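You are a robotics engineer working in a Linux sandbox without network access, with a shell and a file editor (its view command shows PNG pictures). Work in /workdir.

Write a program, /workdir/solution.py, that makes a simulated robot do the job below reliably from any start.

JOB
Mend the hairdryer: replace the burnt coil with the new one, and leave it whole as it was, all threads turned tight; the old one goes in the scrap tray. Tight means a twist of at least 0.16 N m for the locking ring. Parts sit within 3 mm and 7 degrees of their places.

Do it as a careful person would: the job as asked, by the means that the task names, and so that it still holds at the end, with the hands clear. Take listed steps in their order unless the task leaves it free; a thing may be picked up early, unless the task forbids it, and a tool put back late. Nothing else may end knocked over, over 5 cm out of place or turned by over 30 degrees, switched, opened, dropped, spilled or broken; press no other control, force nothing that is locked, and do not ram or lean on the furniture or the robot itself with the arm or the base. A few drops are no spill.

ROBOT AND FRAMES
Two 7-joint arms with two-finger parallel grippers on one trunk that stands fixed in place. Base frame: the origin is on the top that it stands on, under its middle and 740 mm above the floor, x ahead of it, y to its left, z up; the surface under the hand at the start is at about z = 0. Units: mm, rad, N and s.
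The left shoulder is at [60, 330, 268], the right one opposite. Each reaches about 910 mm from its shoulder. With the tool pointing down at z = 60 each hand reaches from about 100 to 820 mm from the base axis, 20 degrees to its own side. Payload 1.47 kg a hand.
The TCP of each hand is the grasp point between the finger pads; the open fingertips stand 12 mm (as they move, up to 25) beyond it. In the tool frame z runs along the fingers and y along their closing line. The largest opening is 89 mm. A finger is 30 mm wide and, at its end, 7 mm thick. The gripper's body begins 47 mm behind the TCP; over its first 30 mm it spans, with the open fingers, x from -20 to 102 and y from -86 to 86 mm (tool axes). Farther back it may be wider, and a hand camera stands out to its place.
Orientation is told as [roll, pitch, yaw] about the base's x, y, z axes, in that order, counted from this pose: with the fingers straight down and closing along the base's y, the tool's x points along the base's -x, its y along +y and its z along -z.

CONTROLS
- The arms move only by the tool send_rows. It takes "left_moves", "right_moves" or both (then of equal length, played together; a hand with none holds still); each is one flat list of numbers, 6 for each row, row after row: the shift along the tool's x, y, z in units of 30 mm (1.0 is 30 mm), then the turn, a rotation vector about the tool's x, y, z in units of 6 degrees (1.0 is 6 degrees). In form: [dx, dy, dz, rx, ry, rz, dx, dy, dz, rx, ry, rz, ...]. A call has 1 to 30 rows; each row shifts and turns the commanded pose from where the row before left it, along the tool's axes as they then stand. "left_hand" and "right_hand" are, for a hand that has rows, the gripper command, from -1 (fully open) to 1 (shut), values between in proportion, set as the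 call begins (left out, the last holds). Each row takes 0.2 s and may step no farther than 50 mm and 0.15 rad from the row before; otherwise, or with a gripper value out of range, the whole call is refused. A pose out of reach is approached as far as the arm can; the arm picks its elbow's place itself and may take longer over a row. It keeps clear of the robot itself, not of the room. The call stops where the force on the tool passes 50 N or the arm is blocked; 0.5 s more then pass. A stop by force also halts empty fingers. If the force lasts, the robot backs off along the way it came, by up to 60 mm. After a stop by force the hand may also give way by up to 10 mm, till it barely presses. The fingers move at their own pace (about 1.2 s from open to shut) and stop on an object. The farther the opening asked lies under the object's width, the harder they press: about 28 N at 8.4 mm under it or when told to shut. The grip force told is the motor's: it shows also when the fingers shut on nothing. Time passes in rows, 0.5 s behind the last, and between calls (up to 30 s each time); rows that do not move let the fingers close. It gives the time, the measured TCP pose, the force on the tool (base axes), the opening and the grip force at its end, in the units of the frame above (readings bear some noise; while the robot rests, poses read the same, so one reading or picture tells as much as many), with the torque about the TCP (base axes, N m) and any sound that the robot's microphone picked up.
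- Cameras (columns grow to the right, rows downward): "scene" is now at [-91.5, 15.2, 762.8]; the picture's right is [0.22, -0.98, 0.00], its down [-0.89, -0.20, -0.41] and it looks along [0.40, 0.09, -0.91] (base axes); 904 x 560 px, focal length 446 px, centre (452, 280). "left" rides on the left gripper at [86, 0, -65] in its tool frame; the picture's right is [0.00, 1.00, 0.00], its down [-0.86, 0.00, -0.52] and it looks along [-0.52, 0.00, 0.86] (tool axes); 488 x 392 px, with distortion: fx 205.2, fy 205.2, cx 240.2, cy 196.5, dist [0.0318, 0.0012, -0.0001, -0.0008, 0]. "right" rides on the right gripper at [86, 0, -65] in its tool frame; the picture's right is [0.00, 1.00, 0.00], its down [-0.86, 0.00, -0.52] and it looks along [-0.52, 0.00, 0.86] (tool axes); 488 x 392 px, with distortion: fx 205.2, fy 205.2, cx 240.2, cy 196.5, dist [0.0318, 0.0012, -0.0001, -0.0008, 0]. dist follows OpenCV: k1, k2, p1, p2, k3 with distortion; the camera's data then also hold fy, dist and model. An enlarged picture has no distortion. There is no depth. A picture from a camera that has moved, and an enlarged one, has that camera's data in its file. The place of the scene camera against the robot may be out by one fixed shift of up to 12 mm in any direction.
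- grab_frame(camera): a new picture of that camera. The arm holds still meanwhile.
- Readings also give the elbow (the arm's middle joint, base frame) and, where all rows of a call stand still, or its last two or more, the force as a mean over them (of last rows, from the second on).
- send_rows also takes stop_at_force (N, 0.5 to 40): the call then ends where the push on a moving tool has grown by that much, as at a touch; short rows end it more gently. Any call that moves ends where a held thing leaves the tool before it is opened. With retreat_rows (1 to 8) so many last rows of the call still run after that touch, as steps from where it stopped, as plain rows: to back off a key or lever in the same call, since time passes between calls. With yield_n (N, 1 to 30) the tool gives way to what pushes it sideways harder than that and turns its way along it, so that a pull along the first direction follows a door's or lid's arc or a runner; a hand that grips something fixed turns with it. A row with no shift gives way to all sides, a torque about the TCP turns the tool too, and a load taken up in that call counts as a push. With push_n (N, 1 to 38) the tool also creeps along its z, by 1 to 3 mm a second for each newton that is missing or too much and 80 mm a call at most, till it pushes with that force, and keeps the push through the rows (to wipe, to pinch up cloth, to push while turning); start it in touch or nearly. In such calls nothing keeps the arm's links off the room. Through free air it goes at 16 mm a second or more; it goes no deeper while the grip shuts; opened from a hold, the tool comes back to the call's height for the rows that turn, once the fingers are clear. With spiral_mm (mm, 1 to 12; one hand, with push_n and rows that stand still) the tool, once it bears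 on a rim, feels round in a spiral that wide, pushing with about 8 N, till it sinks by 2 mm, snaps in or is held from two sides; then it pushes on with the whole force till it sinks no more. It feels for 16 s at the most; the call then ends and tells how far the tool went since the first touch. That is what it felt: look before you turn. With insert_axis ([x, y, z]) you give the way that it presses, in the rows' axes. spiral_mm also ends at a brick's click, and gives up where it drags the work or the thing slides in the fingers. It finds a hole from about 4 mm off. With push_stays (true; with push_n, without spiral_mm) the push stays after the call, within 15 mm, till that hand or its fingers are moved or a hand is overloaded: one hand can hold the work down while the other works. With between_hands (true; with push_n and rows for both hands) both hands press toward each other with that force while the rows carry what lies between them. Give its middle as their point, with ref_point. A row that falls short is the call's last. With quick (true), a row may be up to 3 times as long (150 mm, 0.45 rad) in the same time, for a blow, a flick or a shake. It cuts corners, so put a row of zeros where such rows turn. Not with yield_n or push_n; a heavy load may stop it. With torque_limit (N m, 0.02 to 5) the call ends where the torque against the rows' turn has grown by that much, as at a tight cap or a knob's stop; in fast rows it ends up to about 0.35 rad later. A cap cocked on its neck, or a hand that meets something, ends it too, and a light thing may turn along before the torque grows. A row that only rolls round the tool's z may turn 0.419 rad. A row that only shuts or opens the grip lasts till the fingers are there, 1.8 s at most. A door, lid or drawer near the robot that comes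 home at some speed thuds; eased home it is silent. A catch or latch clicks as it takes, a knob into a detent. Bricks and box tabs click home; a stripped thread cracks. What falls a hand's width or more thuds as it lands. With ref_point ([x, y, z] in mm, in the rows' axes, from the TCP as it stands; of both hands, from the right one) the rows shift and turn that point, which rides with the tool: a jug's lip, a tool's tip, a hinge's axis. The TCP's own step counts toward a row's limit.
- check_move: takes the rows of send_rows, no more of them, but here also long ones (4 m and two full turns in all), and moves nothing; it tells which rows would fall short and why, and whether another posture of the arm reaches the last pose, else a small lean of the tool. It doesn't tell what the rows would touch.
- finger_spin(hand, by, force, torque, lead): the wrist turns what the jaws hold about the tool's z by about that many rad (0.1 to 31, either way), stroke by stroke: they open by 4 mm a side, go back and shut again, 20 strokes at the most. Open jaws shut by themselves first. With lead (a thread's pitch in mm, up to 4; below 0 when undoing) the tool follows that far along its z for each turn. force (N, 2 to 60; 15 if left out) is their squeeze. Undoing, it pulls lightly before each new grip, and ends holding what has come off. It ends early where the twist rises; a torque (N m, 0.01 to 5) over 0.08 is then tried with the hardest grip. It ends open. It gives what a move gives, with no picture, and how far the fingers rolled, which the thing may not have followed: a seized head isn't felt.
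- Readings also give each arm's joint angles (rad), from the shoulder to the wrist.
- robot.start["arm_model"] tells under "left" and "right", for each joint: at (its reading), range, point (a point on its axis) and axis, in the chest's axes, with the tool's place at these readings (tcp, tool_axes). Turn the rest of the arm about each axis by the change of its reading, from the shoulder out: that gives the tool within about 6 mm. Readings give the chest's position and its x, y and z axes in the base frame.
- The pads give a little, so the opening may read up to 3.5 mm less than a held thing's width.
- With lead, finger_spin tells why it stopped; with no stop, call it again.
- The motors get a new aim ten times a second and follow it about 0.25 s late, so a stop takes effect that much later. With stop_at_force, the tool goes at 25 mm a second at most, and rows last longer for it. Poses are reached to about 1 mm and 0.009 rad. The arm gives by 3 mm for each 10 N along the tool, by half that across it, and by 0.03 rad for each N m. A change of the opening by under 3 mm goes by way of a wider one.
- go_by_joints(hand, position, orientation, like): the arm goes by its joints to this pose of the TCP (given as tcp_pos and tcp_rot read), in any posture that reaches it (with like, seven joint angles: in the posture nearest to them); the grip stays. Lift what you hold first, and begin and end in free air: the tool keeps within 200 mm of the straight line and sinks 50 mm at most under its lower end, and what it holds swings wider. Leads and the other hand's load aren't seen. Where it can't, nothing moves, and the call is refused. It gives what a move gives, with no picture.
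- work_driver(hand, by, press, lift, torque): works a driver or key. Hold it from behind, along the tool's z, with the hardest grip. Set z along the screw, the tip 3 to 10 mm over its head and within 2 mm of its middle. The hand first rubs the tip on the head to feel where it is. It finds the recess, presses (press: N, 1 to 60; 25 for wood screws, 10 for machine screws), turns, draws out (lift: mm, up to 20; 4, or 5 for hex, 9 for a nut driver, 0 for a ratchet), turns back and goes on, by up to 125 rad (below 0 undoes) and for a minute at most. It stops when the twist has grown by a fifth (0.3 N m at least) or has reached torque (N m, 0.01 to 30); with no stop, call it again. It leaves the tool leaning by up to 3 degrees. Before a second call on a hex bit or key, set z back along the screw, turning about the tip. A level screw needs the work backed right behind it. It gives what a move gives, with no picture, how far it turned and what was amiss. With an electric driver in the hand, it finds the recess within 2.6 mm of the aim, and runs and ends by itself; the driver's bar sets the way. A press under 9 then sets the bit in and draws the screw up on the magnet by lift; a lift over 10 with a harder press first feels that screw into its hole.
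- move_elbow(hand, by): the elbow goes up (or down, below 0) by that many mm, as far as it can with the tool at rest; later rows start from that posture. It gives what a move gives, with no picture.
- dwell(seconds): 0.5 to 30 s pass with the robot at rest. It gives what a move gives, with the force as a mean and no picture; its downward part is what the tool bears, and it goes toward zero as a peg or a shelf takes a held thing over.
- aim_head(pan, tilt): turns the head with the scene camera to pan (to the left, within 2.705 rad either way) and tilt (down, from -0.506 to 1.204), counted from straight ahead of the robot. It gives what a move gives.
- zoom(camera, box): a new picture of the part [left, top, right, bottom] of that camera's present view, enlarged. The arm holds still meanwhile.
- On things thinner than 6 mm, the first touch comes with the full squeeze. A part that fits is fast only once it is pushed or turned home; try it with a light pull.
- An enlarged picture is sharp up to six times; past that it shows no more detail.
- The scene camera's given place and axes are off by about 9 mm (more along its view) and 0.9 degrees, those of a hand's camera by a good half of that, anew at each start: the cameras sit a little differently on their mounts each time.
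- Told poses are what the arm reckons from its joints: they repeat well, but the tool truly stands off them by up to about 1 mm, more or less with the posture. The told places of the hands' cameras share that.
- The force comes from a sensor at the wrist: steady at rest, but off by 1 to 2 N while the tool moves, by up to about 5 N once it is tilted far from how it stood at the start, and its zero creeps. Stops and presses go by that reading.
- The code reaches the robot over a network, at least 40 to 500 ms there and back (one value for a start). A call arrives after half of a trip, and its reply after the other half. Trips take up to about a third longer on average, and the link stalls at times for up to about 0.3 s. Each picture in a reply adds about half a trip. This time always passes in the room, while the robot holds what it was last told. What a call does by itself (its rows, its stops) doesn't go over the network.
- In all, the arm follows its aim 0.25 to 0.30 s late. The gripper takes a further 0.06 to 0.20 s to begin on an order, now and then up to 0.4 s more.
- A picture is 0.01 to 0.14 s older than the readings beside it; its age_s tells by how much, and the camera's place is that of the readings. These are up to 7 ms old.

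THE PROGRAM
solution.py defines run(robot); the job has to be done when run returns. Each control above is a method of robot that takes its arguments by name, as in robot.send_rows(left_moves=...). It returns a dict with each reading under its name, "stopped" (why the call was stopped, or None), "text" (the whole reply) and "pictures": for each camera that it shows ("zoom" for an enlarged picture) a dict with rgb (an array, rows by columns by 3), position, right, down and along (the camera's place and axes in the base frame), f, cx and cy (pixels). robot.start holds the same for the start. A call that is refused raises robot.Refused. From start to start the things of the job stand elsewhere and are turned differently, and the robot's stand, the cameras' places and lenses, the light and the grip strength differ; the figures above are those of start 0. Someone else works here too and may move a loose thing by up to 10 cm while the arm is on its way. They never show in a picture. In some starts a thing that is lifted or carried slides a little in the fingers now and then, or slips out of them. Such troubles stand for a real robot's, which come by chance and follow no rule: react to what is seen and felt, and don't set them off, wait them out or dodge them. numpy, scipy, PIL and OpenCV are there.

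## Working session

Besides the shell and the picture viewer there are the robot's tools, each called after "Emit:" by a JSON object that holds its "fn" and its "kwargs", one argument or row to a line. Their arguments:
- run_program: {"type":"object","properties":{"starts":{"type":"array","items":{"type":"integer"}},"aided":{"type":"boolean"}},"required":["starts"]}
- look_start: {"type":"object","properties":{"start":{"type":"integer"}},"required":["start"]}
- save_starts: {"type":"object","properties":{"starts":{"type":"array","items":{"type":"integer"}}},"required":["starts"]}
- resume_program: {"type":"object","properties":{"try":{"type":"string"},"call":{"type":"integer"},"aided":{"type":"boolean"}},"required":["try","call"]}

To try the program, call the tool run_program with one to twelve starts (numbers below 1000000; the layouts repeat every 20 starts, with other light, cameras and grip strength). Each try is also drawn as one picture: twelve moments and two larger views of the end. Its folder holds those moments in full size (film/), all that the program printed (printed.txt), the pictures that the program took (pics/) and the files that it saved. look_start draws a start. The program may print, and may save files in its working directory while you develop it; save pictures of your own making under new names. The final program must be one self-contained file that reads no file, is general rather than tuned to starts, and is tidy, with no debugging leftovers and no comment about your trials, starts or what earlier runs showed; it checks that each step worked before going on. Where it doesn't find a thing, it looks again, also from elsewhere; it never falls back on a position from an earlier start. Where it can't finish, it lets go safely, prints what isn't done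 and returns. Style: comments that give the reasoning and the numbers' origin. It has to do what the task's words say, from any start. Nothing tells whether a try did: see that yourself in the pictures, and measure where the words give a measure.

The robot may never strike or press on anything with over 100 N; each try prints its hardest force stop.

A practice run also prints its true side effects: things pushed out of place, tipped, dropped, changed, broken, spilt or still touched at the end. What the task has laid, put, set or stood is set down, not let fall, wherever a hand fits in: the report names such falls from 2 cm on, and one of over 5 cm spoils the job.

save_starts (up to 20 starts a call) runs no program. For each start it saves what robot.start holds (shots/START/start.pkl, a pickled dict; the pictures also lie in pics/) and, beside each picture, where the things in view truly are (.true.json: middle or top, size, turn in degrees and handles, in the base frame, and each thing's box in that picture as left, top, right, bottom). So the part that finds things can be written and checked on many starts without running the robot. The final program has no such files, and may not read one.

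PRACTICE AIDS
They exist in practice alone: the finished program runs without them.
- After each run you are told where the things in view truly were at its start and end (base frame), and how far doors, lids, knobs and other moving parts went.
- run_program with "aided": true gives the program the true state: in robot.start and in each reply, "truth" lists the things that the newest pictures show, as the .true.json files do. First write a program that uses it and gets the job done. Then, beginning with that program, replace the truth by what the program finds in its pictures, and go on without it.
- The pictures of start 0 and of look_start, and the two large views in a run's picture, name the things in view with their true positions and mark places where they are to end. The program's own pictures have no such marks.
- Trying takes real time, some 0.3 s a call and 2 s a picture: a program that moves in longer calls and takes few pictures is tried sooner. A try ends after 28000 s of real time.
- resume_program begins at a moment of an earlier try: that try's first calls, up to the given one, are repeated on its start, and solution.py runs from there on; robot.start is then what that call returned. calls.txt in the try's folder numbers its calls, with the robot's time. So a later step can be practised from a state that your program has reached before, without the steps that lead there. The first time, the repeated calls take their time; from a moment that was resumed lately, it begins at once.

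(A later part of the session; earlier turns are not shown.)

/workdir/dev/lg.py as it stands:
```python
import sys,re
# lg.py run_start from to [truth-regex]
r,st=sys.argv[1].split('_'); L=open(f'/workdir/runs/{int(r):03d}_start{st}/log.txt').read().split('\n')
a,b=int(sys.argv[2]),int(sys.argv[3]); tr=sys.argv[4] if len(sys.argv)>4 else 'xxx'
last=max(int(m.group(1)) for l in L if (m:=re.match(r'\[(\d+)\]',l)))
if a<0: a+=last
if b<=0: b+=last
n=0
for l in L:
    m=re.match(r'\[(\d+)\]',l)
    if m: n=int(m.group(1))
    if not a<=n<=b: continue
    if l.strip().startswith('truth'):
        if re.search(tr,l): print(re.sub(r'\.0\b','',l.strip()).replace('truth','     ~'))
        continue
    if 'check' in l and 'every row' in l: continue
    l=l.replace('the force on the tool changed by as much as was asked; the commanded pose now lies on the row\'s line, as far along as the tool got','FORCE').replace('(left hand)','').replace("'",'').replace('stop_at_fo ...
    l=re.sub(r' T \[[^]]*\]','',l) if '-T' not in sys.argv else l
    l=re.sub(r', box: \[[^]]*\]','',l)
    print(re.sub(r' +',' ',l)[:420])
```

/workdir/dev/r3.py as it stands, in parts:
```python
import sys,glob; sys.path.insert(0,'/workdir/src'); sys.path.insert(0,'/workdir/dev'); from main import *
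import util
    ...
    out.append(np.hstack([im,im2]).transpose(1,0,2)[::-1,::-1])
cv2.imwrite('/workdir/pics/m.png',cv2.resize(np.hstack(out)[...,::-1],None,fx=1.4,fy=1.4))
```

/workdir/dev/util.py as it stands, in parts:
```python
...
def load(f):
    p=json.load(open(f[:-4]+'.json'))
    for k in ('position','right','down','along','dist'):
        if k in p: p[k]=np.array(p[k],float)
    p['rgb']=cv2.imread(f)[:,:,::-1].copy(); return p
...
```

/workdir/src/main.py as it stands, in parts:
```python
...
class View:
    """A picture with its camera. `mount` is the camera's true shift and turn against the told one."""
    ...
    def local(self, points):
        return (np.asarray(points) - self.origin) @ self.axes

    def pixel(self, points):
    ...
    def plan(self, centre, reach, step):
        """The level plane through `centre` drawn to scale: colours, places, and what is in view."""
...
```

Emit:
{"fn": "run_program", "kwargs": {
  "starts": [30,0,34,36,37,38,39,40,41,42,43,44]
}}

```text
start 30: the program ran to its end; ended at 411 s after 293 calls; force stops 0; side effects: none; picture: runs/028_start30/film.png
truly, at the start (base frame, mm): coil middle [183.0, 216.0, 27.0], turned 111.0 degrees; rear shell middle [279.0, 173.0, 114.0], turned -135.0 degrees; locking ring middle [279.0, 173.0, 74.0], turned -135.0 degrees; scrap top [60.0, -145.0, 4.0], turned -135.0 degrees; jam pot middle [315.0, 477.0, 18.0], turned -149.0 degrees; leaflet middle [507.0, 84.0, 133.0], turned -124.0 degrees
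truly, at the end (base frame, mm): coil middle [183.0, 216.0, 27.0], turned 111.0 degrees; heat shield middle [449.0, 344.0, 28.0], turned -98.0 degrees; fan motor middle [449.0, 344.0, 74.0], turned -98.0 degrees; fan wheel middle [449.0, 344.0, 89.0], turned -98.0 degrees; rear shell middle [330.0, 282.0, 39.0], turned -95.0 degrees; locking ring middle [331.0, 282.0, 9.0], turned -73.0 degrees; burnt coil middle [317.0, -172.0, 19.0], turned -116.0 degrees; scrap top [60.0, -145.0, 4.0], turned -135.0 degrees; scrap tray middle [60.0, -145.0, 15.0], turned -135.0 degrees; leaflet middle [507.0, 84.0, 133.0], turned -124.0 degrees
Once more: the burnt coil slipped from the fingers.
Stopped: the arm finds no way.
Not done: put the burnt coil in the scrap tray; fit the new coil; put back heat shield, motor and fan; put on the rear shell; tighten the locking ring.

start 0: the program ran to its end; ended at 661 s after 358 calls; force stops 0; side effects: none; picture: runs/028_start0/film.png
truly, at the start (base frame, mm): coil middle [162.0, 265.0, 27.0], turned -152.0 degrees; rear shell middle [315.0, 279.0, 114.0], turned -135.0 degrees; locking ring middle [315.0, 279.0, 74.0], turned -135.0 degrees; scrap top [150.0, 32.0, 4.0], turned 53.0 degrees; leaflet middle [438.0, -40.0, 133.0], turned -127.0 degrees; jam pot middle [350.0, 583.0, 18.0], turned -149.0 degrees; scrap tray middle [150.0, 32.0, 15.0], turned 53.0 degrees
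truly, at the end (base frame, mm): coil middle [315.0, 278.0, 72.0], turned 164.0 degrees; heat shield middle [316.0, 278.0, 77.0], turned -135.0 degrees; fan motor middle [316.0, 278.0, 123.0], turned -135.0 degrees; fan wheel middle [316.0, 278.0, 138.0], turned -135.0 degrees; rear shell middle [315.0, 279.0, 114.0], turned -134.0 degrees; locking ring middle [315.0, 279.0, 74.0], turned -128.0 degrees; burnt coil middle [151.0, 27.0, 31.0], turned -81.0 degrees; scrap top [150.0, 30.0, 4.0], turned 51.0 degrees; jam pot middle [350.0, 583.0, 18.0], turned -149.0 degrees
Once more: the burnt coil slipped from the fingers.
The locking ring took a twist of 0.44 N m.
The hairdryer is mended, and the burnt coil is in the scrap tray.

start 34: the program ran to its end; ended at 566 s after 329 calls; force stops 0; side effects: none; picture: runs/028_start34/film.png
truly, at the start (base frame, mm): coil middle [97.0, 65.0, 27.0], turned -53.0 degrees; rear shell middle [279.0, 173.0, 114.0], turned -135.0 degrees; locking ring middle [279.0, 173.0, 74.0], turned -135.0 degrees; scrap top [60.0, -145.0, 4.0], turned -135.0 degrees; leaflet middle [466.0, 20.0, 133.0], turned -141.0 degrees; jam pot middle [315.0, 477.0, 18.0], turned -149.0 degrees
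truly, at the end (base frame, mm): coil middle [280.0, 173.0, 72.0], turned -71.0 degrees; rear shell middle [280.0, 173.0, 114.0], turned -134.0 degrees; locking ring middle [279.0, 173.0, 74.0], turned -89.0 degrees; burnt coil middle [61.0, -146.0, 31.0], turned -160.0 degrees; scrap top [60.0, -145.0, 4.0], turned -135.0 degrees; jam pot middle [315.0, 477.0, 18.0], turned -149.0 degrees
The locking ring took a twist of 0.44 N m.
The hairdryer is mended, and the burnt coil is in the scrap tray.

start 36: the program ran to its end; ended at 477 s after 292 calls; force stops 0; side effects: none; picture: runs/028_start36/film.png
truly, at the start (base frame, mm): coil middle [230.0, 141.0, 27.0], turned -175.0 degrees; rear shell middle [421.0, 244.0, 114.0], turned -135.0 degrees; locking ring middle [421.0, 244.0, 74.0], turned -135.0 degrees; scrap top [202.0, -74.0, 4.0], turned -135.0 degrees; leaflet middle [528.0, -5.0, 133.0], turned -136.0 degrees; jam pot middle [456.0, 548.0, 18.0], turned -148.0 degrees; scrap tray middle [202.0, -74.0, 15.0], turned -135.0 degrees
truly, at the end (base frame, mm): coil middle [421.0, 243.0, 72.0], turned 165.0 degrees; heat shield middle [422.0, 244.0, 77.0], turned -135.0 degrees; fan motor middle [422.0, 244.0, 123.0], turned -136.0 degrees; fan wheel middle [422.0, 244.0, 138.0], turned -136.0 degrees; rear shell middle [421.0, 244.0, 114.0], turned -135.0 degrees; locking ring middle [421.0, 244.0, 74.0], turned -130.0 degrees; burnt coil middle [202.0, -75.0, 31.0], turned 168.0 degrees; scrap top [202.0, -74.0, 4.0], turned -135.0 degrees; jam pot middle [456.0, 548.0, 18.0], turned -148.0 degrees
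The locking ring took a twist of 0.62 N m.
The hairdryer is mended, and the burnt coil is in the scrap tray.

start 37: the program ran to its end; ended at 406 s after 342 calls; force stops 0; side effects: none; picture: runs/028_start37/film.png
truly, at the start (base frame, mm): coil middle [26.0, 135.0, 27.0], turned 143.0 degrees; rear shell middle [279.0, 173.0, 114.0], turned -135.0 degrees; locking ring middle [279.0, 173.0, 74.0], turned -135.0 degrees; scrap top [60.0, -145.0, 4.0], turned -135.0 degrees; leaflet middle [538.0, 17.0, 133.0], turned -136.0 degrees; jam pot middle [315.0, 477.0, 18.0], turned -149.0 degrees
truly, at the end (base frame, mm): coil middle [26.0, 135.0, 27.0], turned 143.0 degrees; heat shield middle [396.0, 144.0, 28.0], turned -114.0 degrees; fan motor middle [396.0, 144.0, 74.0], turned -114.0 degrees; fan wheel middle [396.0, 144.0, 89.0], turned -114.0 degrees; rear shell middle [330.0, 282.0, 39.0], turned -100.0 degrees; locking ring middle [330.0, 282.0, 9.0], turned -9.0 degrees; burnt coil middle [135.0, -84.0, 18.0], turned -102.0 degrees; scrap top [60.0, -145.0, 4.0], turned -135.0 degrees; scrap tray middle [60.0, -145.0, 15.0], turned -135.0 degrees; leaflet middle [538.0, 17.0, 133.0], turned -136.0 degrees
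Once more: the burnt coil slipped from the fingers.
Stopped: the burnt coil is not to be seen standing anywhere.
Not done: put the burnt coil in the scrap tray; fit the new coil; put back heat shield, motor and fan; put on the rear shell; tighten the locking ring.

start 38: the program ran to its end; ended at 606 s after 301 calls; force stops 0; side effects: none; picture: runs/028_start38/film.png
truly, at the start (base frame, mm): coil middle [364.0, 24.0, 27.0], turned -15.0 degrees; rear shell middle [350.0, 173.0, 114.0], turned -135.0 degrees; locking ring middle [350.0, 173.0, 74.0], turned -135.0 degrees; scrap top [131.0, -145.0, 4.0], turned -135.0 degrees; leaflet middle [640.0, 7.0, 133.0], turned -141.0 degrees; jam pot middle [385.0, 477.0, 18.0], turned -149.0 degrees
truly, at the end (base frame, mm): coil middle [351.0, 174.0, 72.0], turned 45.0 degrees; heat shield middle [350.0, 173.0, 77.0], turned -135.0 degrees; fan motor middle [351.0, 173.0, 123.0], turned -135.0 degrees; fan wheel middle [351.0, 173.0, 138.0], turned -135.0 degrees; rear shell middle [350.0, 173.0, 114.0], turned -135.0 degrees; locking ring middle [350.0, 173.0, 74.0], turned -47.0 degrees; burnt coil middle [130.0, -145.0, 31.0], turned 173.0 degrees; scrap top [131.0, -145.0, 4.0], turned -135.0 degrees; jam pot middle [385.0, 477.0, 18.0], turned -149.0 degrees
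The locking ring took a twist of 1.10 N m.
The hairdryer is mended, and the burnt coil is in the scrap tray.

start 39: the program ran to its end; ended at 582 s after 297 calls; force stops 0; side effects: none; picture: runs/028_start39/film.png
truly, at the start (base frame, mm): coil middle [206.0, 16.0, 27.0], turned 99.0 degrees; rear shell middle [350.0, 173.0, 114.0], turned -135.0 degrees; locking ring middle [350.0, 173.0, 74.0], turned -135.0 degrees; scrap top [131.0, -145.0, 4.0], turned -135.0 degrees; leaflet middle [619.0, 38.0, 133.0], turned -152.0 degrees; jam pot middle [385.0, 477.0, 18.0], turned -149.0 degrees
truly, at the end (base frame, mm): coil middle [350.0, 174.0, 72.0], turned -137.0 degrees; rear shell middle [350.0, 173.0, 114.0], turned -134.0 degrees; locking ring middle [350.0, 173.0, 74.0], turned -47.0 degrees; burnt coil middle [131.0, -146.0, 31.0], turned 172.0 degrees; scrap top [131.0, -145.0, 4.0], turned -135.0 degrees; jam pot middle [385.0, 477.0, 18.0], turned -149.0 degrees
The locking ring took a twist of 0.70 N m.
The hairdryer is mended, and the burnt coil is in the scrap tray.

start 40: the program ran to its end; ended at 325 s after 228 calls; force stops 0; side effects: hk burnt was dropped, not set down; picture: runs/028_start40/film.png
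truly, at the start (base frame, mm): coil middle [162.0, 265.0, 27.0], turned -152.0 degrees; rear shell middle [315.0, 279.0, 114.0], turned -135.0 degrees; locking ring middle [315.0, 279.0, 74.0], turned -135.0 degrees; scrap top [150.0, 32.0, 4.0], turned 53.0 degrees; leaflet middle [438.0, -40.0, 133.0], turned -127.0 degrees; jam pot middle [350.0, 583.0, 18.0], turned -149.0 degrees; scrap tray middle [150.0, 32.0, 15.0], turned 53.0 degrees
truly, at the end (base frame, mm): coil middle [162.0, 265.0, 27.0], turned -152.0 degrees; heat shield middle [434.0, 271.0, 28.0], turned -133.0 degrees; fan motor middle [434.0, 271.0, 74.0], turned -133.0 degrees; fan wheel middle [434.0, 271.0, 89.0], turned -133.0 degrees; rear shell middle [348.0, 423.0, 39.0], turned -105.0 degrees; locking ring middle [348.0, 424.0, 9.0], turned -14.0 degrees; burnt coil middle [483.0, 276.0, 18.0], turned -94.0 degrees; scrap top [150.0, 32.0, 4.0], turned 53.0 degrees; leaflet middle [438.0, -40.0, 133.0], turned -127.0 degrees; scrap tray middle [150.0, 32.0, 15.0], turned 53.0 degrees
Once more: the burnt coil slipped from the fingers.
Stopped: the burnt coil is not to be seen standing anywhere.
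Not done: put the burnt coil in the scrap tray; fit the new coil; put back heat shield, motor and fan; put on the rear shell; tighten the locking ring.

start 41: the program ran to its end; ended at 538 s after 318 calls; force stops 0; side effects: none; picture: runs/028_start41/film.png
truly, at the start (base frame, mm): coil middle [91.0, 150.0, 27.0], turned -108.0 degrees; rear shell middle [350.0, 173.0, 114.0], turned -135.0 degrees; locking ring middle [350.0, 173.0, 74.0], turned -135.0 degrees; scrap top [235.0, -58.0, 4.0], turned -25.0 degrees; leaflet middle [562.0, -34.0, 133.0], turned -135.0 degrees; jam pot middle [385.0, 477.0, 18.0], turned -149.0 degrees; scrap tray middle [235.0, -58.0, 15.0], turned -25.0 degrees
truly, at the end (base frame, mm): coil middle [351.0, 173.0, 72.0], turned -75.0 degrees; heat shield middle [350.0, 173.0, 77.0], turned -134.0 degrees; fan motor middle [350.0, 173.0, 123.0], turned -134.0 degrees; fan wheel middle [350.0, 173.0, 138.0], turned -134.0 degrees; rear shell middle [350.0, 173.0, 114.0], turned -135.0 degrees; locking ring middle [350.0, 173.0, 74.0], turned -127.0 degrees; burnt coil middle [234.0, -59.0, 31.0], turned -172.0 degrees; scrap top [235.0, -58.0, 4.0], turned -25.0 degrees; jam pot middle [385.0, 477.0, 18.0], turned -149.0 degrees
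The locking ring took a twist of 0.49 N m.
The hairdryer is mended, and the burnt coil is in the scrap tray.

start 42: the program ran to its end; ended at 565 s after 291 calls; force stops 0; side effects: none; picture: runs/028_start42/film.png
truly, at the start (base frame, mm): coil middle [221.0, 133.0, 27.0], turned -88.0 degrees; rear shell middle [421.0, 244.0, 114.0], turned -135.0 degrees; locking ring middle [421.0, 244.0, 74.0], turned -135.0 degrees; scrap top [305.0, 16.0, 4.0], turned 150.0 degrees; leaflet middle [511.0, -63.0, 133.0], turned -132.0 degrees; jam pot middle [456.0, 548.0, 18.0], turned -149.0 degrees; scrap tray middle [305.0, 16.0, 15.0], turned 150.0 degrees
truly, at the end (base frame, mm): coil middle [421.0, 244.0, 72.0], turned -76.0 degrees; heat shield middle [422.0, 244.0, 77.0], turned -135.0 degrees; fan motor middle [422.0, 244.0, 123.0], turned -135.0 degrees; fan wheel middle [422.0, 244.0, 138.0], turned -135.0 degrees; rear shell middle [421.0, 244.0, 114.0], turned -135.0 degrees; locking ring middle [421.0, 244.0, 74.0], turned -134.0 degrees; burnt coil middle [306.0, 15.0, 31.0], turned -174.0 degrees; scrap top [305.0, 16.0, 4.0], turned 150.0 degrees; jam pot middle [456.0, 548.0, 18.0], turned -149.0 degrees
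The locking ring took a twist of 0.44 N m.
The hairdryer is mended, and the burnt coil is in the scrap tray.

start 43: the program ran to its end; ended at 495 s after 302 calls; force stops 0; side effects: none; picture: runs/028_start43/film.png
truly, at the start (base frame, mm): coil middle [278.0, 34.0, 27.0], turned 180.0 degrees; rear shell middle [385.0, 209.0, 114.0], turned -135.0 degrees; locking ring middle [385.0, 209.0, 74.0], turned -135.0 degrees; scrap top [166.0, -110.0, 4.0], turned -135.0 degrees; leaflet middle [588.0, -21.0, 133.0], turned -148.0 degrees; jam pot middle [421.0, 513.0, 18.0], turned -149.0 degrees
truly, at the end (base frame, mm): coil middle [386.0, 208.0, 72.0], turned -76.0 degrees; heat shield middle [386.0, 209.0, 77.0], turned -135.0 degrees; fan motor middle [386.0, 209.0, 123.0], turned -135.0 degrees; rear shell middle [386.0, 209.0, 114.0], turned -134.0 degrees; locking ring middle [385.0, 209.0, 74.0], turned -44.0 degrees; burnt coil middle [167.0, -111.0, 31.0], turned 169.0 degrees; scrap top [166.0, -110.0, 4.0], turned -135.0 degrees; jam pot middle [421.0, 513.0, 18.0], turned -149.0 degrees
The locking ring took a twist of 0.68 N m.
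The hairdryer is mended, and the burnt coil is in the scrap tray.

start 44: the program ran to its end; ended at 559 s after 299 calls; force stops 0; side effects: none; picture: runs/028_start44/film.png
truly, at the start (base frame, mm): coil middle [247.0, 193.0, 27.0], turned 3.0 degrees; rear shell middle [350.0, 173.0, 114.0], turned -135.0 degrees; locking ring middle [350.0, 173.0, 74.0], turned -135.0 degrees; scrap top [153.0, -96.0, 4.0], turned -144.0 degrees; leaflet middle [529.0, 16.0, 133.0], turned -150.0 degrees; jam pot middle [385.0, 477.0, 18.0], turned -149.0 degrees; scrap tray middle [153.0, -96.0, 15.0], turned -144.0 degrees
truly, at the end (base frame, mm): coil middle [350.0, 174.0, 72.0], turned -14.0 degrees; heat shield middle [350.0, 174.0, 77.0], turned -134.0 degrees; fan motor middle [350.0, 174.0, 123.0], turned -134.0 degrees; rear shell middle [350.0, 173.0, 114.0], turned -133.0 degrees; locking ring middle [350.0, 173.0, 74.0], turned -55.0 degrees; burnt coil middle [153.0, -96.0, 31.0], turned 176.0 degrees; scrap top [153.0, -96.0, 4.0], turned -144.0 degrees; jam pot middle [385.0, 477.0, 18.0], turned -149.0 degrees
The locking ring took a twist of 0.54 N m.
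The hairdryer is mended, and the burnt coil is in the scrap tray.
```

```bash
cd /workdir && for s in 30 0 37 40; do echo "== $s"; n=$(grep -B1 "PRINT Once" runs/028_start$s/log.txt | head -1 | grep -o '^\[[0-9]*' | tr -d '['); python3 dev/lg.py 028_$s $((n-9)) $((n+1)) | cut -c1-330; done
```

```text
== 30
[160] line_up/approach/go n=1 t=291.7 [279.4 173.7 146.1] [ 0.2 -0.2 144.7] F [0.1, -0.1, 0.9] gap 56.4 0.1 
[162] zoom line_up/look_for/zoom {left}
 match star_shade 0.60 [278.75 174.18 99. ] 44
[163] scrap_coil/pick n=1 t=293.4 [279.8 174.3 136.8] [ -0.2 0.2 144.7] F [0.1, -0.6, 0.6] gap 56.4 0.0 
[164] scrap_coil/pick n=7 {saf: 5} t=295.7 [279.1 174.3 104.2] [ -0.1 0.2 144.7] F [0.2, -0.2, 0.3] gap 56.4 0.0 
[165] scrap_coil/pick/set_gap n=1 {g: 0.51} t=297.5 [279.2 174. 104.3] [ 0.2 -0.1 144.7] F [-0.1, -0.1, 0.9] gap 32.1 19.4 
[166] scrap_coil/pick n=10 {saf: 12} t=300.3 [278.4 173.9 154.5] [ 0.2 -0.1 144.7] F [0.0, -0.5, -0.4] gap 32.1 19.6 
[168] find_tray/hover/go n=17 t=305.4 [ 57.8 -141.1 221. ] [-0.1 0. 90. ] F [-0.1, -0.1, 0.3] gap 21.6 0.1 STOP stopped in row 17 : the held thing left the tool; the commanded pose is now the measured one heard: thud
PRINT Once more: the burnt coil slipped from the fingers.
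[169] scrap_coil/recover/set_gap n=1 {g: -0.28} t=307.0 [ 58. -141. 220.9] [-0.1 0. 90. ] F [0.2, -0.4, 0.4] gap 56.4 0.0 
== 0
[138] line_up/approach/go n=1 t=262.4 [315.9 278.7 144.8] [ 0. -0.1 169.1] F [0.3, -0.4, 0.1] gap 56.8 0.1 
[140] zoom line_up/look_for/zoom {left}
 match star_shade 0.59 [315.81 278.74 99. ] 44
[141] scrap_coil/pick n=1 t=264.4 [315.4 278.4 137.1] [ 0. -0.1 168.6] F [0.2, -0.2, 0.1] gap 56.8 0.0 
[142] scrap_coil/pick n=7 {saf: 5} t=266.6 [316. 278.7 104.3] [ 0. -0.1 168.6] F [-0.2, 0.0, 0.2] gap 56.8 0.1 
[143] scrap_coil/pick/set_gap n=1 {g: 0.51} t=268.3 [315.9 278.7 104.4] [ 0. -0.1 168.6] F [-0.3, -0.2, 0.2] gap 32.0 25.5 
[144] scrap_coil/pick n=10 {saf: 12} t=271.2 [315.6 278.9 154. ] [ 0. 0. 168.6] F [0.0, -0.3, 0.0] gap 32.0 25.4 
[146] find_tray/hover/go n=13 t=275.3 [146.6 32.1 220.4] [ -0.2 -0.1 106.3] F [0.3, 0.1, 0.3] gap 21.5 0.0 STOP stopped in row 13 : the held thing left the tool; the commanded pose is now the measured one heard: thud
PRINT Once more: the burnt coil slipped from the fingers.
[147] scrap_coil/recover/set_gap n=1 {g: -0.28} t=277.5 [146.8 32.2 220.4] [ -0.2 -0.1 106.3] F [0.2, -0.2, 0.2] gap 56.8 0.0 
== 37
[148] zoom line_up/look_for/zoom {left}
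 match star_shade 0.66 [279.09 173.42 99. ] 44
[149] scrap_coil/pick n=1 t=237.9 [279.6 173.3 137.2] [ 0.1 -0.3 144.3] F [-0.2, 0.3, 0.5] gap 57.4 0.1 
[150] scrap_coil/pick n=7 {saf: 5} t=239.9 [278.8 173.5 104. ] [ -0.2 0. 144.8] F [-0.1, 0.4, 0.5] gap 57.4 0.1 
[151] scrap_coil/pick/set_gap n=1 {g: 0.51} t=241.4 [278.8 173.5 104.1] [ -0.2 0. 144.8] F [-0.3, 0.7, 0.8] gap 31.9 23.9 
[152] scrap_coil/pick n=10 {saf: 12} t=244.0 [279. 173.6 154.5] [ 0.1 0.4 144.3] F [0.0, 0.1, 0.0] gap 31.9 24.0 
[153] check hover/go/can_follow left hand would fall short: row 17 (row 17: the arm would meet the other arm; short by 4.0 mm and 0.0 rad; no clear posture reaches the last pose from here; it 
[154] check hover/go/can_follow left hand would fall short: row 16 (row 16: the arm would meet the other arm; short by 4.0 mm and 0.0 rad; no clear posture reaches the last pose from here; it 
[156] find_tray/hover/go n=17 t=248.7 [ 62.7 -139.2 220.8] [ -0.1 -0.1 130.2] F [0.4, -0.1, 0.5] gap 22.3 0.1 STOP stopped in row 17 : the held thing left the tool; the commanded pose is now the measured one heard: thud
PRINT Once more: the burnt coil slipped from the fingers.
[157] scrap_coil/recover/set_gap n=1 {g: -0.28} t=250.1 [ 62.8 -138.9 221.1] [ 0. -0.1 130.1] F [-0.1, 0.4, 0.2] gap 57.4 0.0 
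== 40
[144] line_up/approach/go n=1 t=247.9 [314.3 279.1 145.2] [ 0.1 0.3 168.6] F [0.5, 0.0, 0.0] gap 56.8 0.0 
[146] zoom line_up/look_for/zoom {left}
 match star_shade 0.60 [314.23 279.22 99. ] 44
[147] scrap_coil/pick n=1 t=249.3 [314. 279.3 136.4] [ 0.1 0.3 168.6] F [0.2, 0.0, 0.3] gap 56.8 0.2 
[148] scrap_coil/pick n=7 {saf: 5} t=251.4 [314.5 279. 103.7] [ 0.3 -0.2 168.6] F [0.4, 0.0, 0.4] gap 56.8 0.0 
[149] scrap_coil/pick/set_gap n=1 {g: 0.51} t=253.1 [314.6 278.9 103.8] [ -0.2 -0.4 168.6] F [0.2, 0.0, 0.4] gap 32.0 25.2 
[150] scrap_coil/pick n=10 {saf: 12} t=255.8 [314. 279.3 154.4] [ -0.2 -0.3 168.6] F [0.3, 0.1, -0.4] gap 32.0 26.0 
[152] find_tray/hover/go n=13 t=258.2 [297. 186.3 220. ] [ -0.3 0. 149.2] F [0.3, 0.0, 0.2] gap 21.6 0.0 STOP stopped in row 8 : the held thing left the tool; the commanded pose is now the measured one 
PRINT Once more: the burnt coil slipped from the fingers.
[153] scrap_coil/recover/set_gap n=1 {g: -0.28} t=259.7 [296.8 187.5 219.6] [ -0.3 0. 149.3] F [0.3, -0.1, 0.0] gap 56.8 0.2 
```

```bash
cd /workdir && python3 dev/st.py 23 26 27 28 | sed -e 's/minscore.*touch/touch/' -e 's/ chk.*creep [0-9]*//' | cut -c1-220; grep -h "left the tool" runs/*/log.txt | cut -c1-200; grep -l "left the tool" runs/*/log.txt
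```

```text
023_start1 touch [] spir 0 F 4 ['Once more: the jaws did not get hold of the new coil.', 'Once more: the jaws did not get hold of the new coil.', 'Once more: the jaws did not get hold of the new coil.', 'Once more: the j
023_start10 touch [] spir 0 F 6 []
023_start13 touch [] spir 0 F 8 ['Stopped: the burnt coil is not to be seen standing any', 'Not done: put the burnt coil in the scrap tray; fit th']
023_start14 touch [] spir 0 F 5 ['Stopped: the burnt coil is not to be seen standing any', 'Not done: put the burnt coil in the scrap tray; fit th']
023_start16 touch [] spir 0 F 5 []
023_start17 touch [] spir 0 F 7 ['Stopped: the new coil is not to be seen standing anywh', 'Not done: fit the new coil; put back heat shield, moto']
023_start18 touch [] spir 2 F 8 []
023_start19 touch [] spir 0 F 10 []
026_start0 touch [65, 59, 71] spir 0 F 7 ['Stopped: the new coil is out of reach.', 'Not done: fit the new coil; put back heat shield, moto']
026_start1 touch [65, 61, 66, 59, 104, 107, 163, 140] spir 0 F 12 []
026_start12 touch [65, 58, 63, 59, 104, 107, 163, 140] spir 0 F 8 []
026_start13 touch [65, 58, 63, 60, 104, 107, 163, 140] spir 0 F 8 []
026_start14 touch [65, 59, 63, 105, 107, 163, 140] spir 0 F 5 []
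026_start17 touch [64, 58, 63, 104, 107, 162, 140] spir 0 F 7 []
026_start20 touch [65, 58, 63] spir 0 F 7 ['Stopped: the new coil is out of reach.', 'Not done: fit the new coil; put back heat shield, moto']
026_start21 touch [65, 59, 64, 59, 104, 108, 163, 139] spir 0 F 7 []
026_start23 touch [65, 59, 63, 104, 108, 163, 139] spir 0 F 5 []
026_start31 touch [65, 58, 63, 104, 107, 163, 140] spir 0 F 9 []
026_start5 touch [65, 69, 63, 59, 105, 107, 163, 140] spir 0 F 10 []
027_start0 touch [65, 58, 67, 59, 104, 108, 163, 140] spir 0 F 7 []
027_start20 touch [76, 58, 64, 58, 104, 107, 162, 140] spir 0 F 7 []
027_start22 touch [64, 58, 63, 104, 110, 163, 140] spir 0 F 8 []
027_start24 touch [66, 58, 64] spir 0 F 8 ['Once more: the new coil slipped from the fingers.', 'Stopped: the new coil is not to be seen standing anywh', 'Not done: fit the new coil; put back heat shield, moto']
027_start25 touch [65, 58, 63, 59, 105, 107, 163, 140] spir 0 F 5 []
027_start26 touch [64, 59, 63, 104, 107, 163, 140] spir 0 F 6 []
027_start28 touch [65, 58, 64, 105, 107, 163, 139] spir 0 F 9 []
027_start29 touch [65, 58, 63, 104, 107, 163, 140] spir 0 F 7 []
027_start30 touch [65, 58, 63] spir 0 F 7 ['Stopped: there is no place in reach for the new coil.', 'Not done: fit the new coil; put back heat shield, moto']
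027_start32 touch [65, 58, 64, 59, 104, 108, 163, 140] spir 0 F 7 []
027_start33 touch [65, 58, 63, 59, 104, 107, 163, 140] spir 0 F 8 ['Once more: the jaws did not get hold of the new coil.']
027_start35 touch [65, 58, 63, 105, 107, 163, 140] spir 0 F 6 []
[182] pick/put/travel n=13  t=297.7 [245.8 211.5 143.2] [  0.2 -30.   89.2] F [-0.3, -0.2, 0.0] T [0.02, -0.05, -0.02] gap 22.0 0.2 STOP stopped in row 8 (left hand): the held thing left the tool; the
[179] put/approach/go n=9  t=274.9 [269.7 185.  176.2] [  0.1   0.1 138.8] F [0.2, 0.6, -0.5] T [-0.09, 0.04, 0.0] gap 22.1 0.1 STOP stopped in row 7 (left hand): the held thing left the tool; the com
[146] find_tray/hover/go n=13  t=275.3 [146.6  32.1 220.4] [ -0.2  -0.1 106.3] F [0.3, 0.1, 0.3] T [-0.02, 0.03, -0.01] gap 21.5 0.0 STOP stopped in row 13 (left hand): the held thing left the tool; t
[168] find_tray/hover/go n=17  t=305.4 [  57.8 -141.1  221. ] [-0.1  0.  90. ] F [-0.1, -0.1, 0.3] T [0.02, 0.0, 0.01] gap 21.6 0.1 STOP stopped in row 17 (left hand): the held thing left the tool; th
[156] find_tray/hover/go n=17  t=248.7 [  62.7 -139.2  220.8] [ -0.1  -0.1 130.2] F [0.4, -0.1, 0.5] T [0.01, 0.03, 0.01] gap 22.3 0.1 STOP stopped in row 17 (left hand): the held thing left the tool;
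[152] find_tray/hover/go n=13  t=258.2 [297.  186.3 220. ] [ -0.3   0.  149.2] F [0.3, 0.0, 0.2] T [0.0, 0.05, 0.0] gap 21.6 0.0 STOP stopped in row 8 (left hand): the held thing left the tool; the co
runs/022_start0/log.txt
runs/027_start24/log.txt
runs/028_start0/log.txt
runs/028_start30/log.txt
runs/028_start37/log.txt
runs/028_start40/log.txtTraceback (most recent call last):
  File "/workdir/dev/st.py", line 22, in <module>
    cal=[l for l in L if 'ring' in l and 'truth' in l][0]; ax=np.array(eval(re.search(r'\[.*?\]',cal)[0]))[:2] if cal else 0
        ~~~~~~~~~~~~~~~~~~~~~~~~~~~~~~~~~~~~~~~~~~~~~~^^^
IndexError: list index out of range
```

View /workdir/runs/028_start40/film.png

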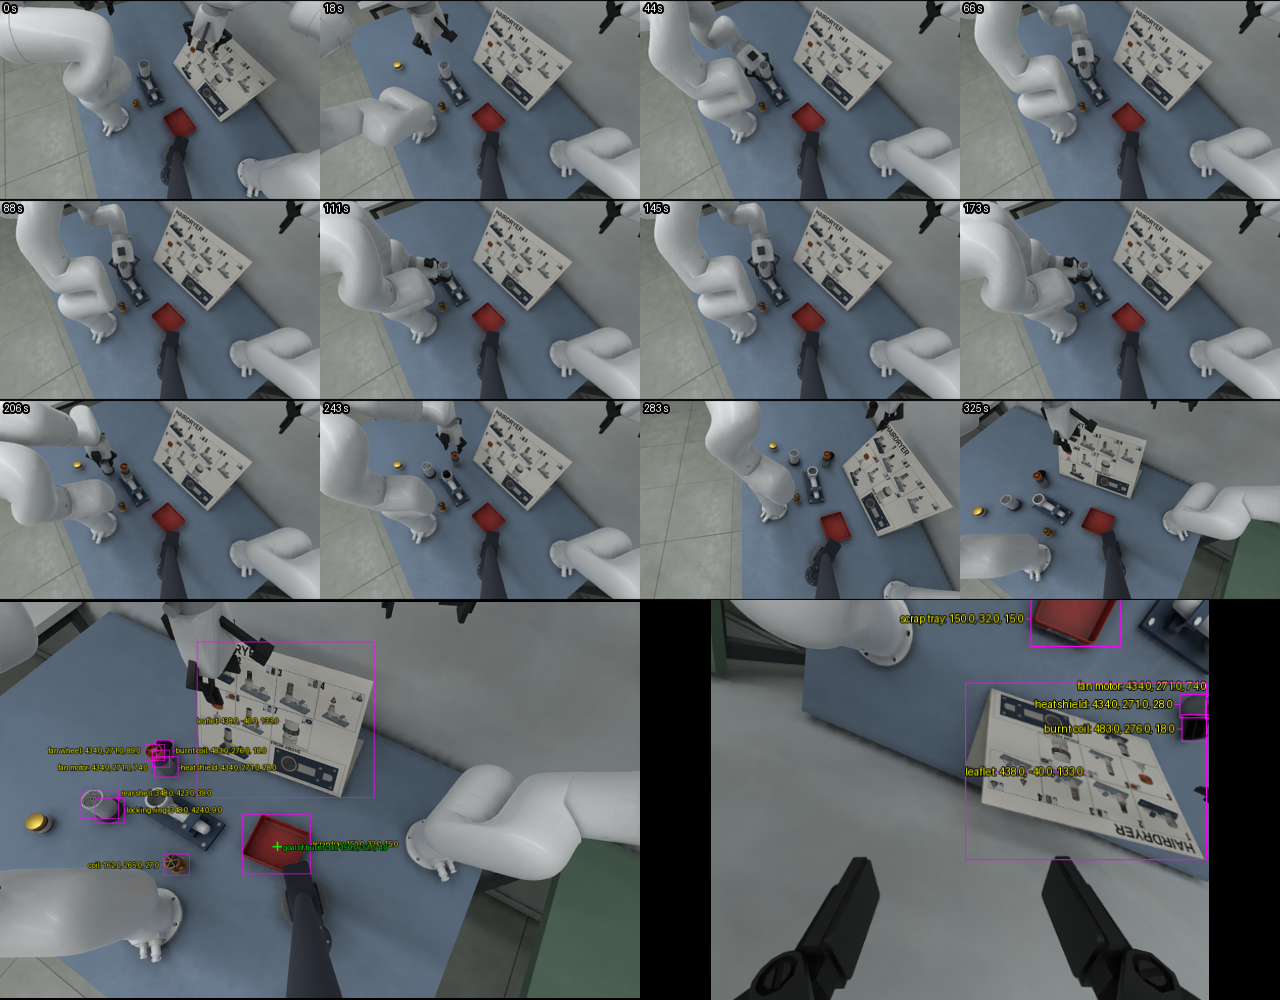

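```bash
cd /workdir && python3 dev/lg.py 028_0 147 175 | cut -c1-170; python3 dev/lg.py 028_40 152 156 | cut -c1-250; cat dev/util.py; cat > dev/c1.py <<'EOF'
import sys,glob,json,cv2,numpy as np
sys.path.insert(0,'/workdir/src'); sys.path.insert(0,'/workdir/dev')
from main import *
from util import load
cases=[('028_start30',[317,-172,19]),('028_start37',[135,-84,18]),('028_start40',[483,276,18]),('027_start24',[101,-195,18])]
rows=[]
for d,p in cases:
    c=[]
    fs=sorted(glob.glob(f'/workdir/runs/{d}/pics/*.png'))
    for f in fs:
        n=int(f.split('/')[-1][:3])
        if n<{'028_start30':169,'028_start37':157,'028_start40':153,'027_start24':180}[d]: continue
        v=View(load(f),np.zeros(6)); px=v.pixel(np.array(p,float))
        if (px>20).all() and (px<v.size-20).all() and v.local(p)[2]>0:
            rgb,_,_=v.plan(np.array(p,float),60,0.5)
            im=np.ascontiguousarray(rgb[::-1,:,::-1].astype(np.uint8)); cv2.putText(im,f'{n} {v.origin[2]:.0f} {v.focal[0]/v.local(p)[2]:.1f}',(3,14),0,0.45,(0,255,255),1)
            c.append((v.origin[2]>700,im))
    sel=[i for h,i in c if not h][:3]+[i for h,i in c if h][:6]
    sel=sel[:6]+[np.zeros((241,241,3),np.uint8)]*(6-len(sel[:6]))
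    rows.append(np.hstack(sel))
cv2.imwrite('/workdir/pics/m.png',np.vstack(rows))
EOF
python3 dev/c1.py
```

```text
[147] scrap_coil/recover/set_gap n=1 {g: -0.28} t=277.5 [146.8 32.2 220.4] [ -0.2 -0.1 106.3] F [0.2, -0.2, 0.2] gap 56.8 0.0 
[148] scrap_coil/pick/set_gap n=1 {g: -0.28} t=278.6 [146.8 32.2 220.4] [ -0.2 -0.1 106.3] F [0.3, -0.2, 0.2] gap 56.8 0.1 
[150] find/hover/go n=14 t=282.8 [315.9 279.8 145.2] [ 0.2 -0.1 128.6] F [-0.3, -0.5, 0.1] gap 56.8 0.0 
[151] zoom find/look_for/zoom {left}
 match star_shade 0.03 [323.11 270.74 99. ] 16
[153] find/hover/go n=12 t=286.9 [146.9 31.8 193.9] [ 0. -0.1 106.7] F [0.3, -0.2, 0.4] gap 56.8 0.1 
[154] zoom find/look_for/zoom {left}
 match star_shade 0.20 [ 48.55 -21.68 54. ] 56
[156] head_looks/travel/go n=23 t=293.4 [369.5 400.8 349.5] [ 0.1 0. -134.6] F [-0.1, 0.1, 0.1] gap 56.8 0.2 
[157] find/places/head_looks n=0 {pan: 0.22, tilt: 1.15} t=294.8 [369.5 400. 349.6] [ 0. 0.1 -134.8] F [-0.2, -0.1, 0.0] gap 56.8 0.0 
[158] grab_frame places/head_looks/picture {scene}
[159] zoom places/scan_for/zoom {scene}
 match star_shade 0.47 [156.11 220.7 54. ] 40
[161] find/hover/go n=20 t=301.3 [195.6 176.6 193.5] [ 0. 0.1 131.2] F [-0.4, -0.2, 0.1] gap 56.8 0.0 
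[162] zoom find/look_for/zoom {left}
 match star_shade 0.67 [171.25 231.74 54. ] 40
[164] line_up/approach/go n=7 t=304.6 [176.5 223.4 99. ] [ -0.1 -14.1 123.5] F [-0.1, 0.2, 0.5] gap 56.8 0.2 
[166] zoom line_up/look_for/zoom {left}
 match star_shade 0.71 [170.83 232.55 54. ] 40
[167] scrap_coil/pick n=1 t=306.5 [174.9 226. 91.1] [ -0.1 -14. 123.5] F [0.1, -0.1, 0.3] gap 56.8 0.1 
[168] scrap_coil/pick n=7 {saf: 5} t=308.8 [170.7 232.5 59. ] [ -0.1 -14. 123.5] F [0.0, -0.4, 0.0] gap 56.8 0.0 
[169] scrap_coil/pick/set_gap n=1 {g: 0.51} t=310.7 [170.8 232.5 59. ] [ -0.1 -14. 123.5] F [-0.3, -0.3, 0.1] gap 32.5 26.2 
[170] scrap_coil/pick n=4 {saf: 12} t=312.4 [171. 232.2 79.3] [ -0.1 -14. 123.5] F [-0.2, -0.1, -0.3] gap 32.5 26.6 
[172] put/approach/go n=16 t=317.0 [350.9 142.8 81.9] [ -0.1 -14.1 -167.6] F [0.0, -0.1, -0.4] gap 32.5 26.7 
[174] scrap_coil/put/lower n=9 {saf: 4} t=320.1 [350.8 142.6 59. ] [ -0.1 -14. -167.6] F [0.3, -0.3, 0.5] gap 32.5 26.8 STOP stopped in row 9 : FORCE 
[175] scrap_coil/put/set_gap n=1 {g: -0.28} t=321.8 [350.8 142.5 59. ] [ 0. -14. -167.6] F [-0.1, -0.1, 0.0] gap 57.2 0.1 
[152] find_tray/hover/go n=13 t=258.2 [297. 186.3 220. ] [ -0.3 0. 149.2] F [0.3, 0.0, 0.2] gap 21.6 0.0 STOP stopped in row 8 : the held thing left the tool; the commanded pose is now the measured one 
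PRINT Once more: the burnt coil slipped from the fingers.
[153] scrap_coil/recover/set_gap n=1 {g: -0.28} t=259.7 [296.8 187.5 219.6] [ -0.3 0. 149.3] F [0.3, -0.1, 0.0] gap 56.8 0.2 
[154] scrap_coil/pick/set_gap n=1 {g: -0.28} t=260.6 [296.8 187.5 219.6] [ -0.3 0. 149.3] F [0.4, -0.2, -0.1] gap 56.8 0.1 
[156] find/hover/go n=6 t=262.9 [313.4 280.5 145. ] [ -0.2 -0.1 168.8] F [0.4, -0.2, 0.3] gap 56.8 0.0 
import json,glob,cv2,numpy as np,pickle
np.set_printoptions(precision=2,suppress=True,linewidth=150)
def load(f):
    p=json.load(open(f[:-4]+'.json'))
    for k in ('position','right','down','along','dist'):
        if k in p: p[k]=np.array(p[k],float)
    p['rgb']=cv2.imread(f)[:,:,::-1].copy(); return p
def runpic(run,n):
    return load(glob.glob(f'/workdir/runs/{run:03d}_*/pics/{n:03d}_*.png')[0])
def proj(p,P):
    d=np.asarray(P,float)-p['position']; z=d@p['along']; x=d@p['right']/z; y=d@p['down']/z
    if 'dist' in p:
        k1,k2,p1,p2,k3=p['dist']; r=x*x+y*y; g=1+k1*r+k2*r*r
        x,y=x*g+2*p1*x*y+p2*(r+2*x*x),y*g+p1*(r+2*y*y)+2*p2*x*y
    return np.stack([p['cx']+p['f']*x,p['cy']+p.get('fy',p['f'])*y],-1)
def truth(i):
    T={}
    for f in glob.glob(f'/workdir/shots/{i}/pics/*.true.json'):
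        for t in json.load(open(f))['things']: T[t['name']]=t
    return T
```

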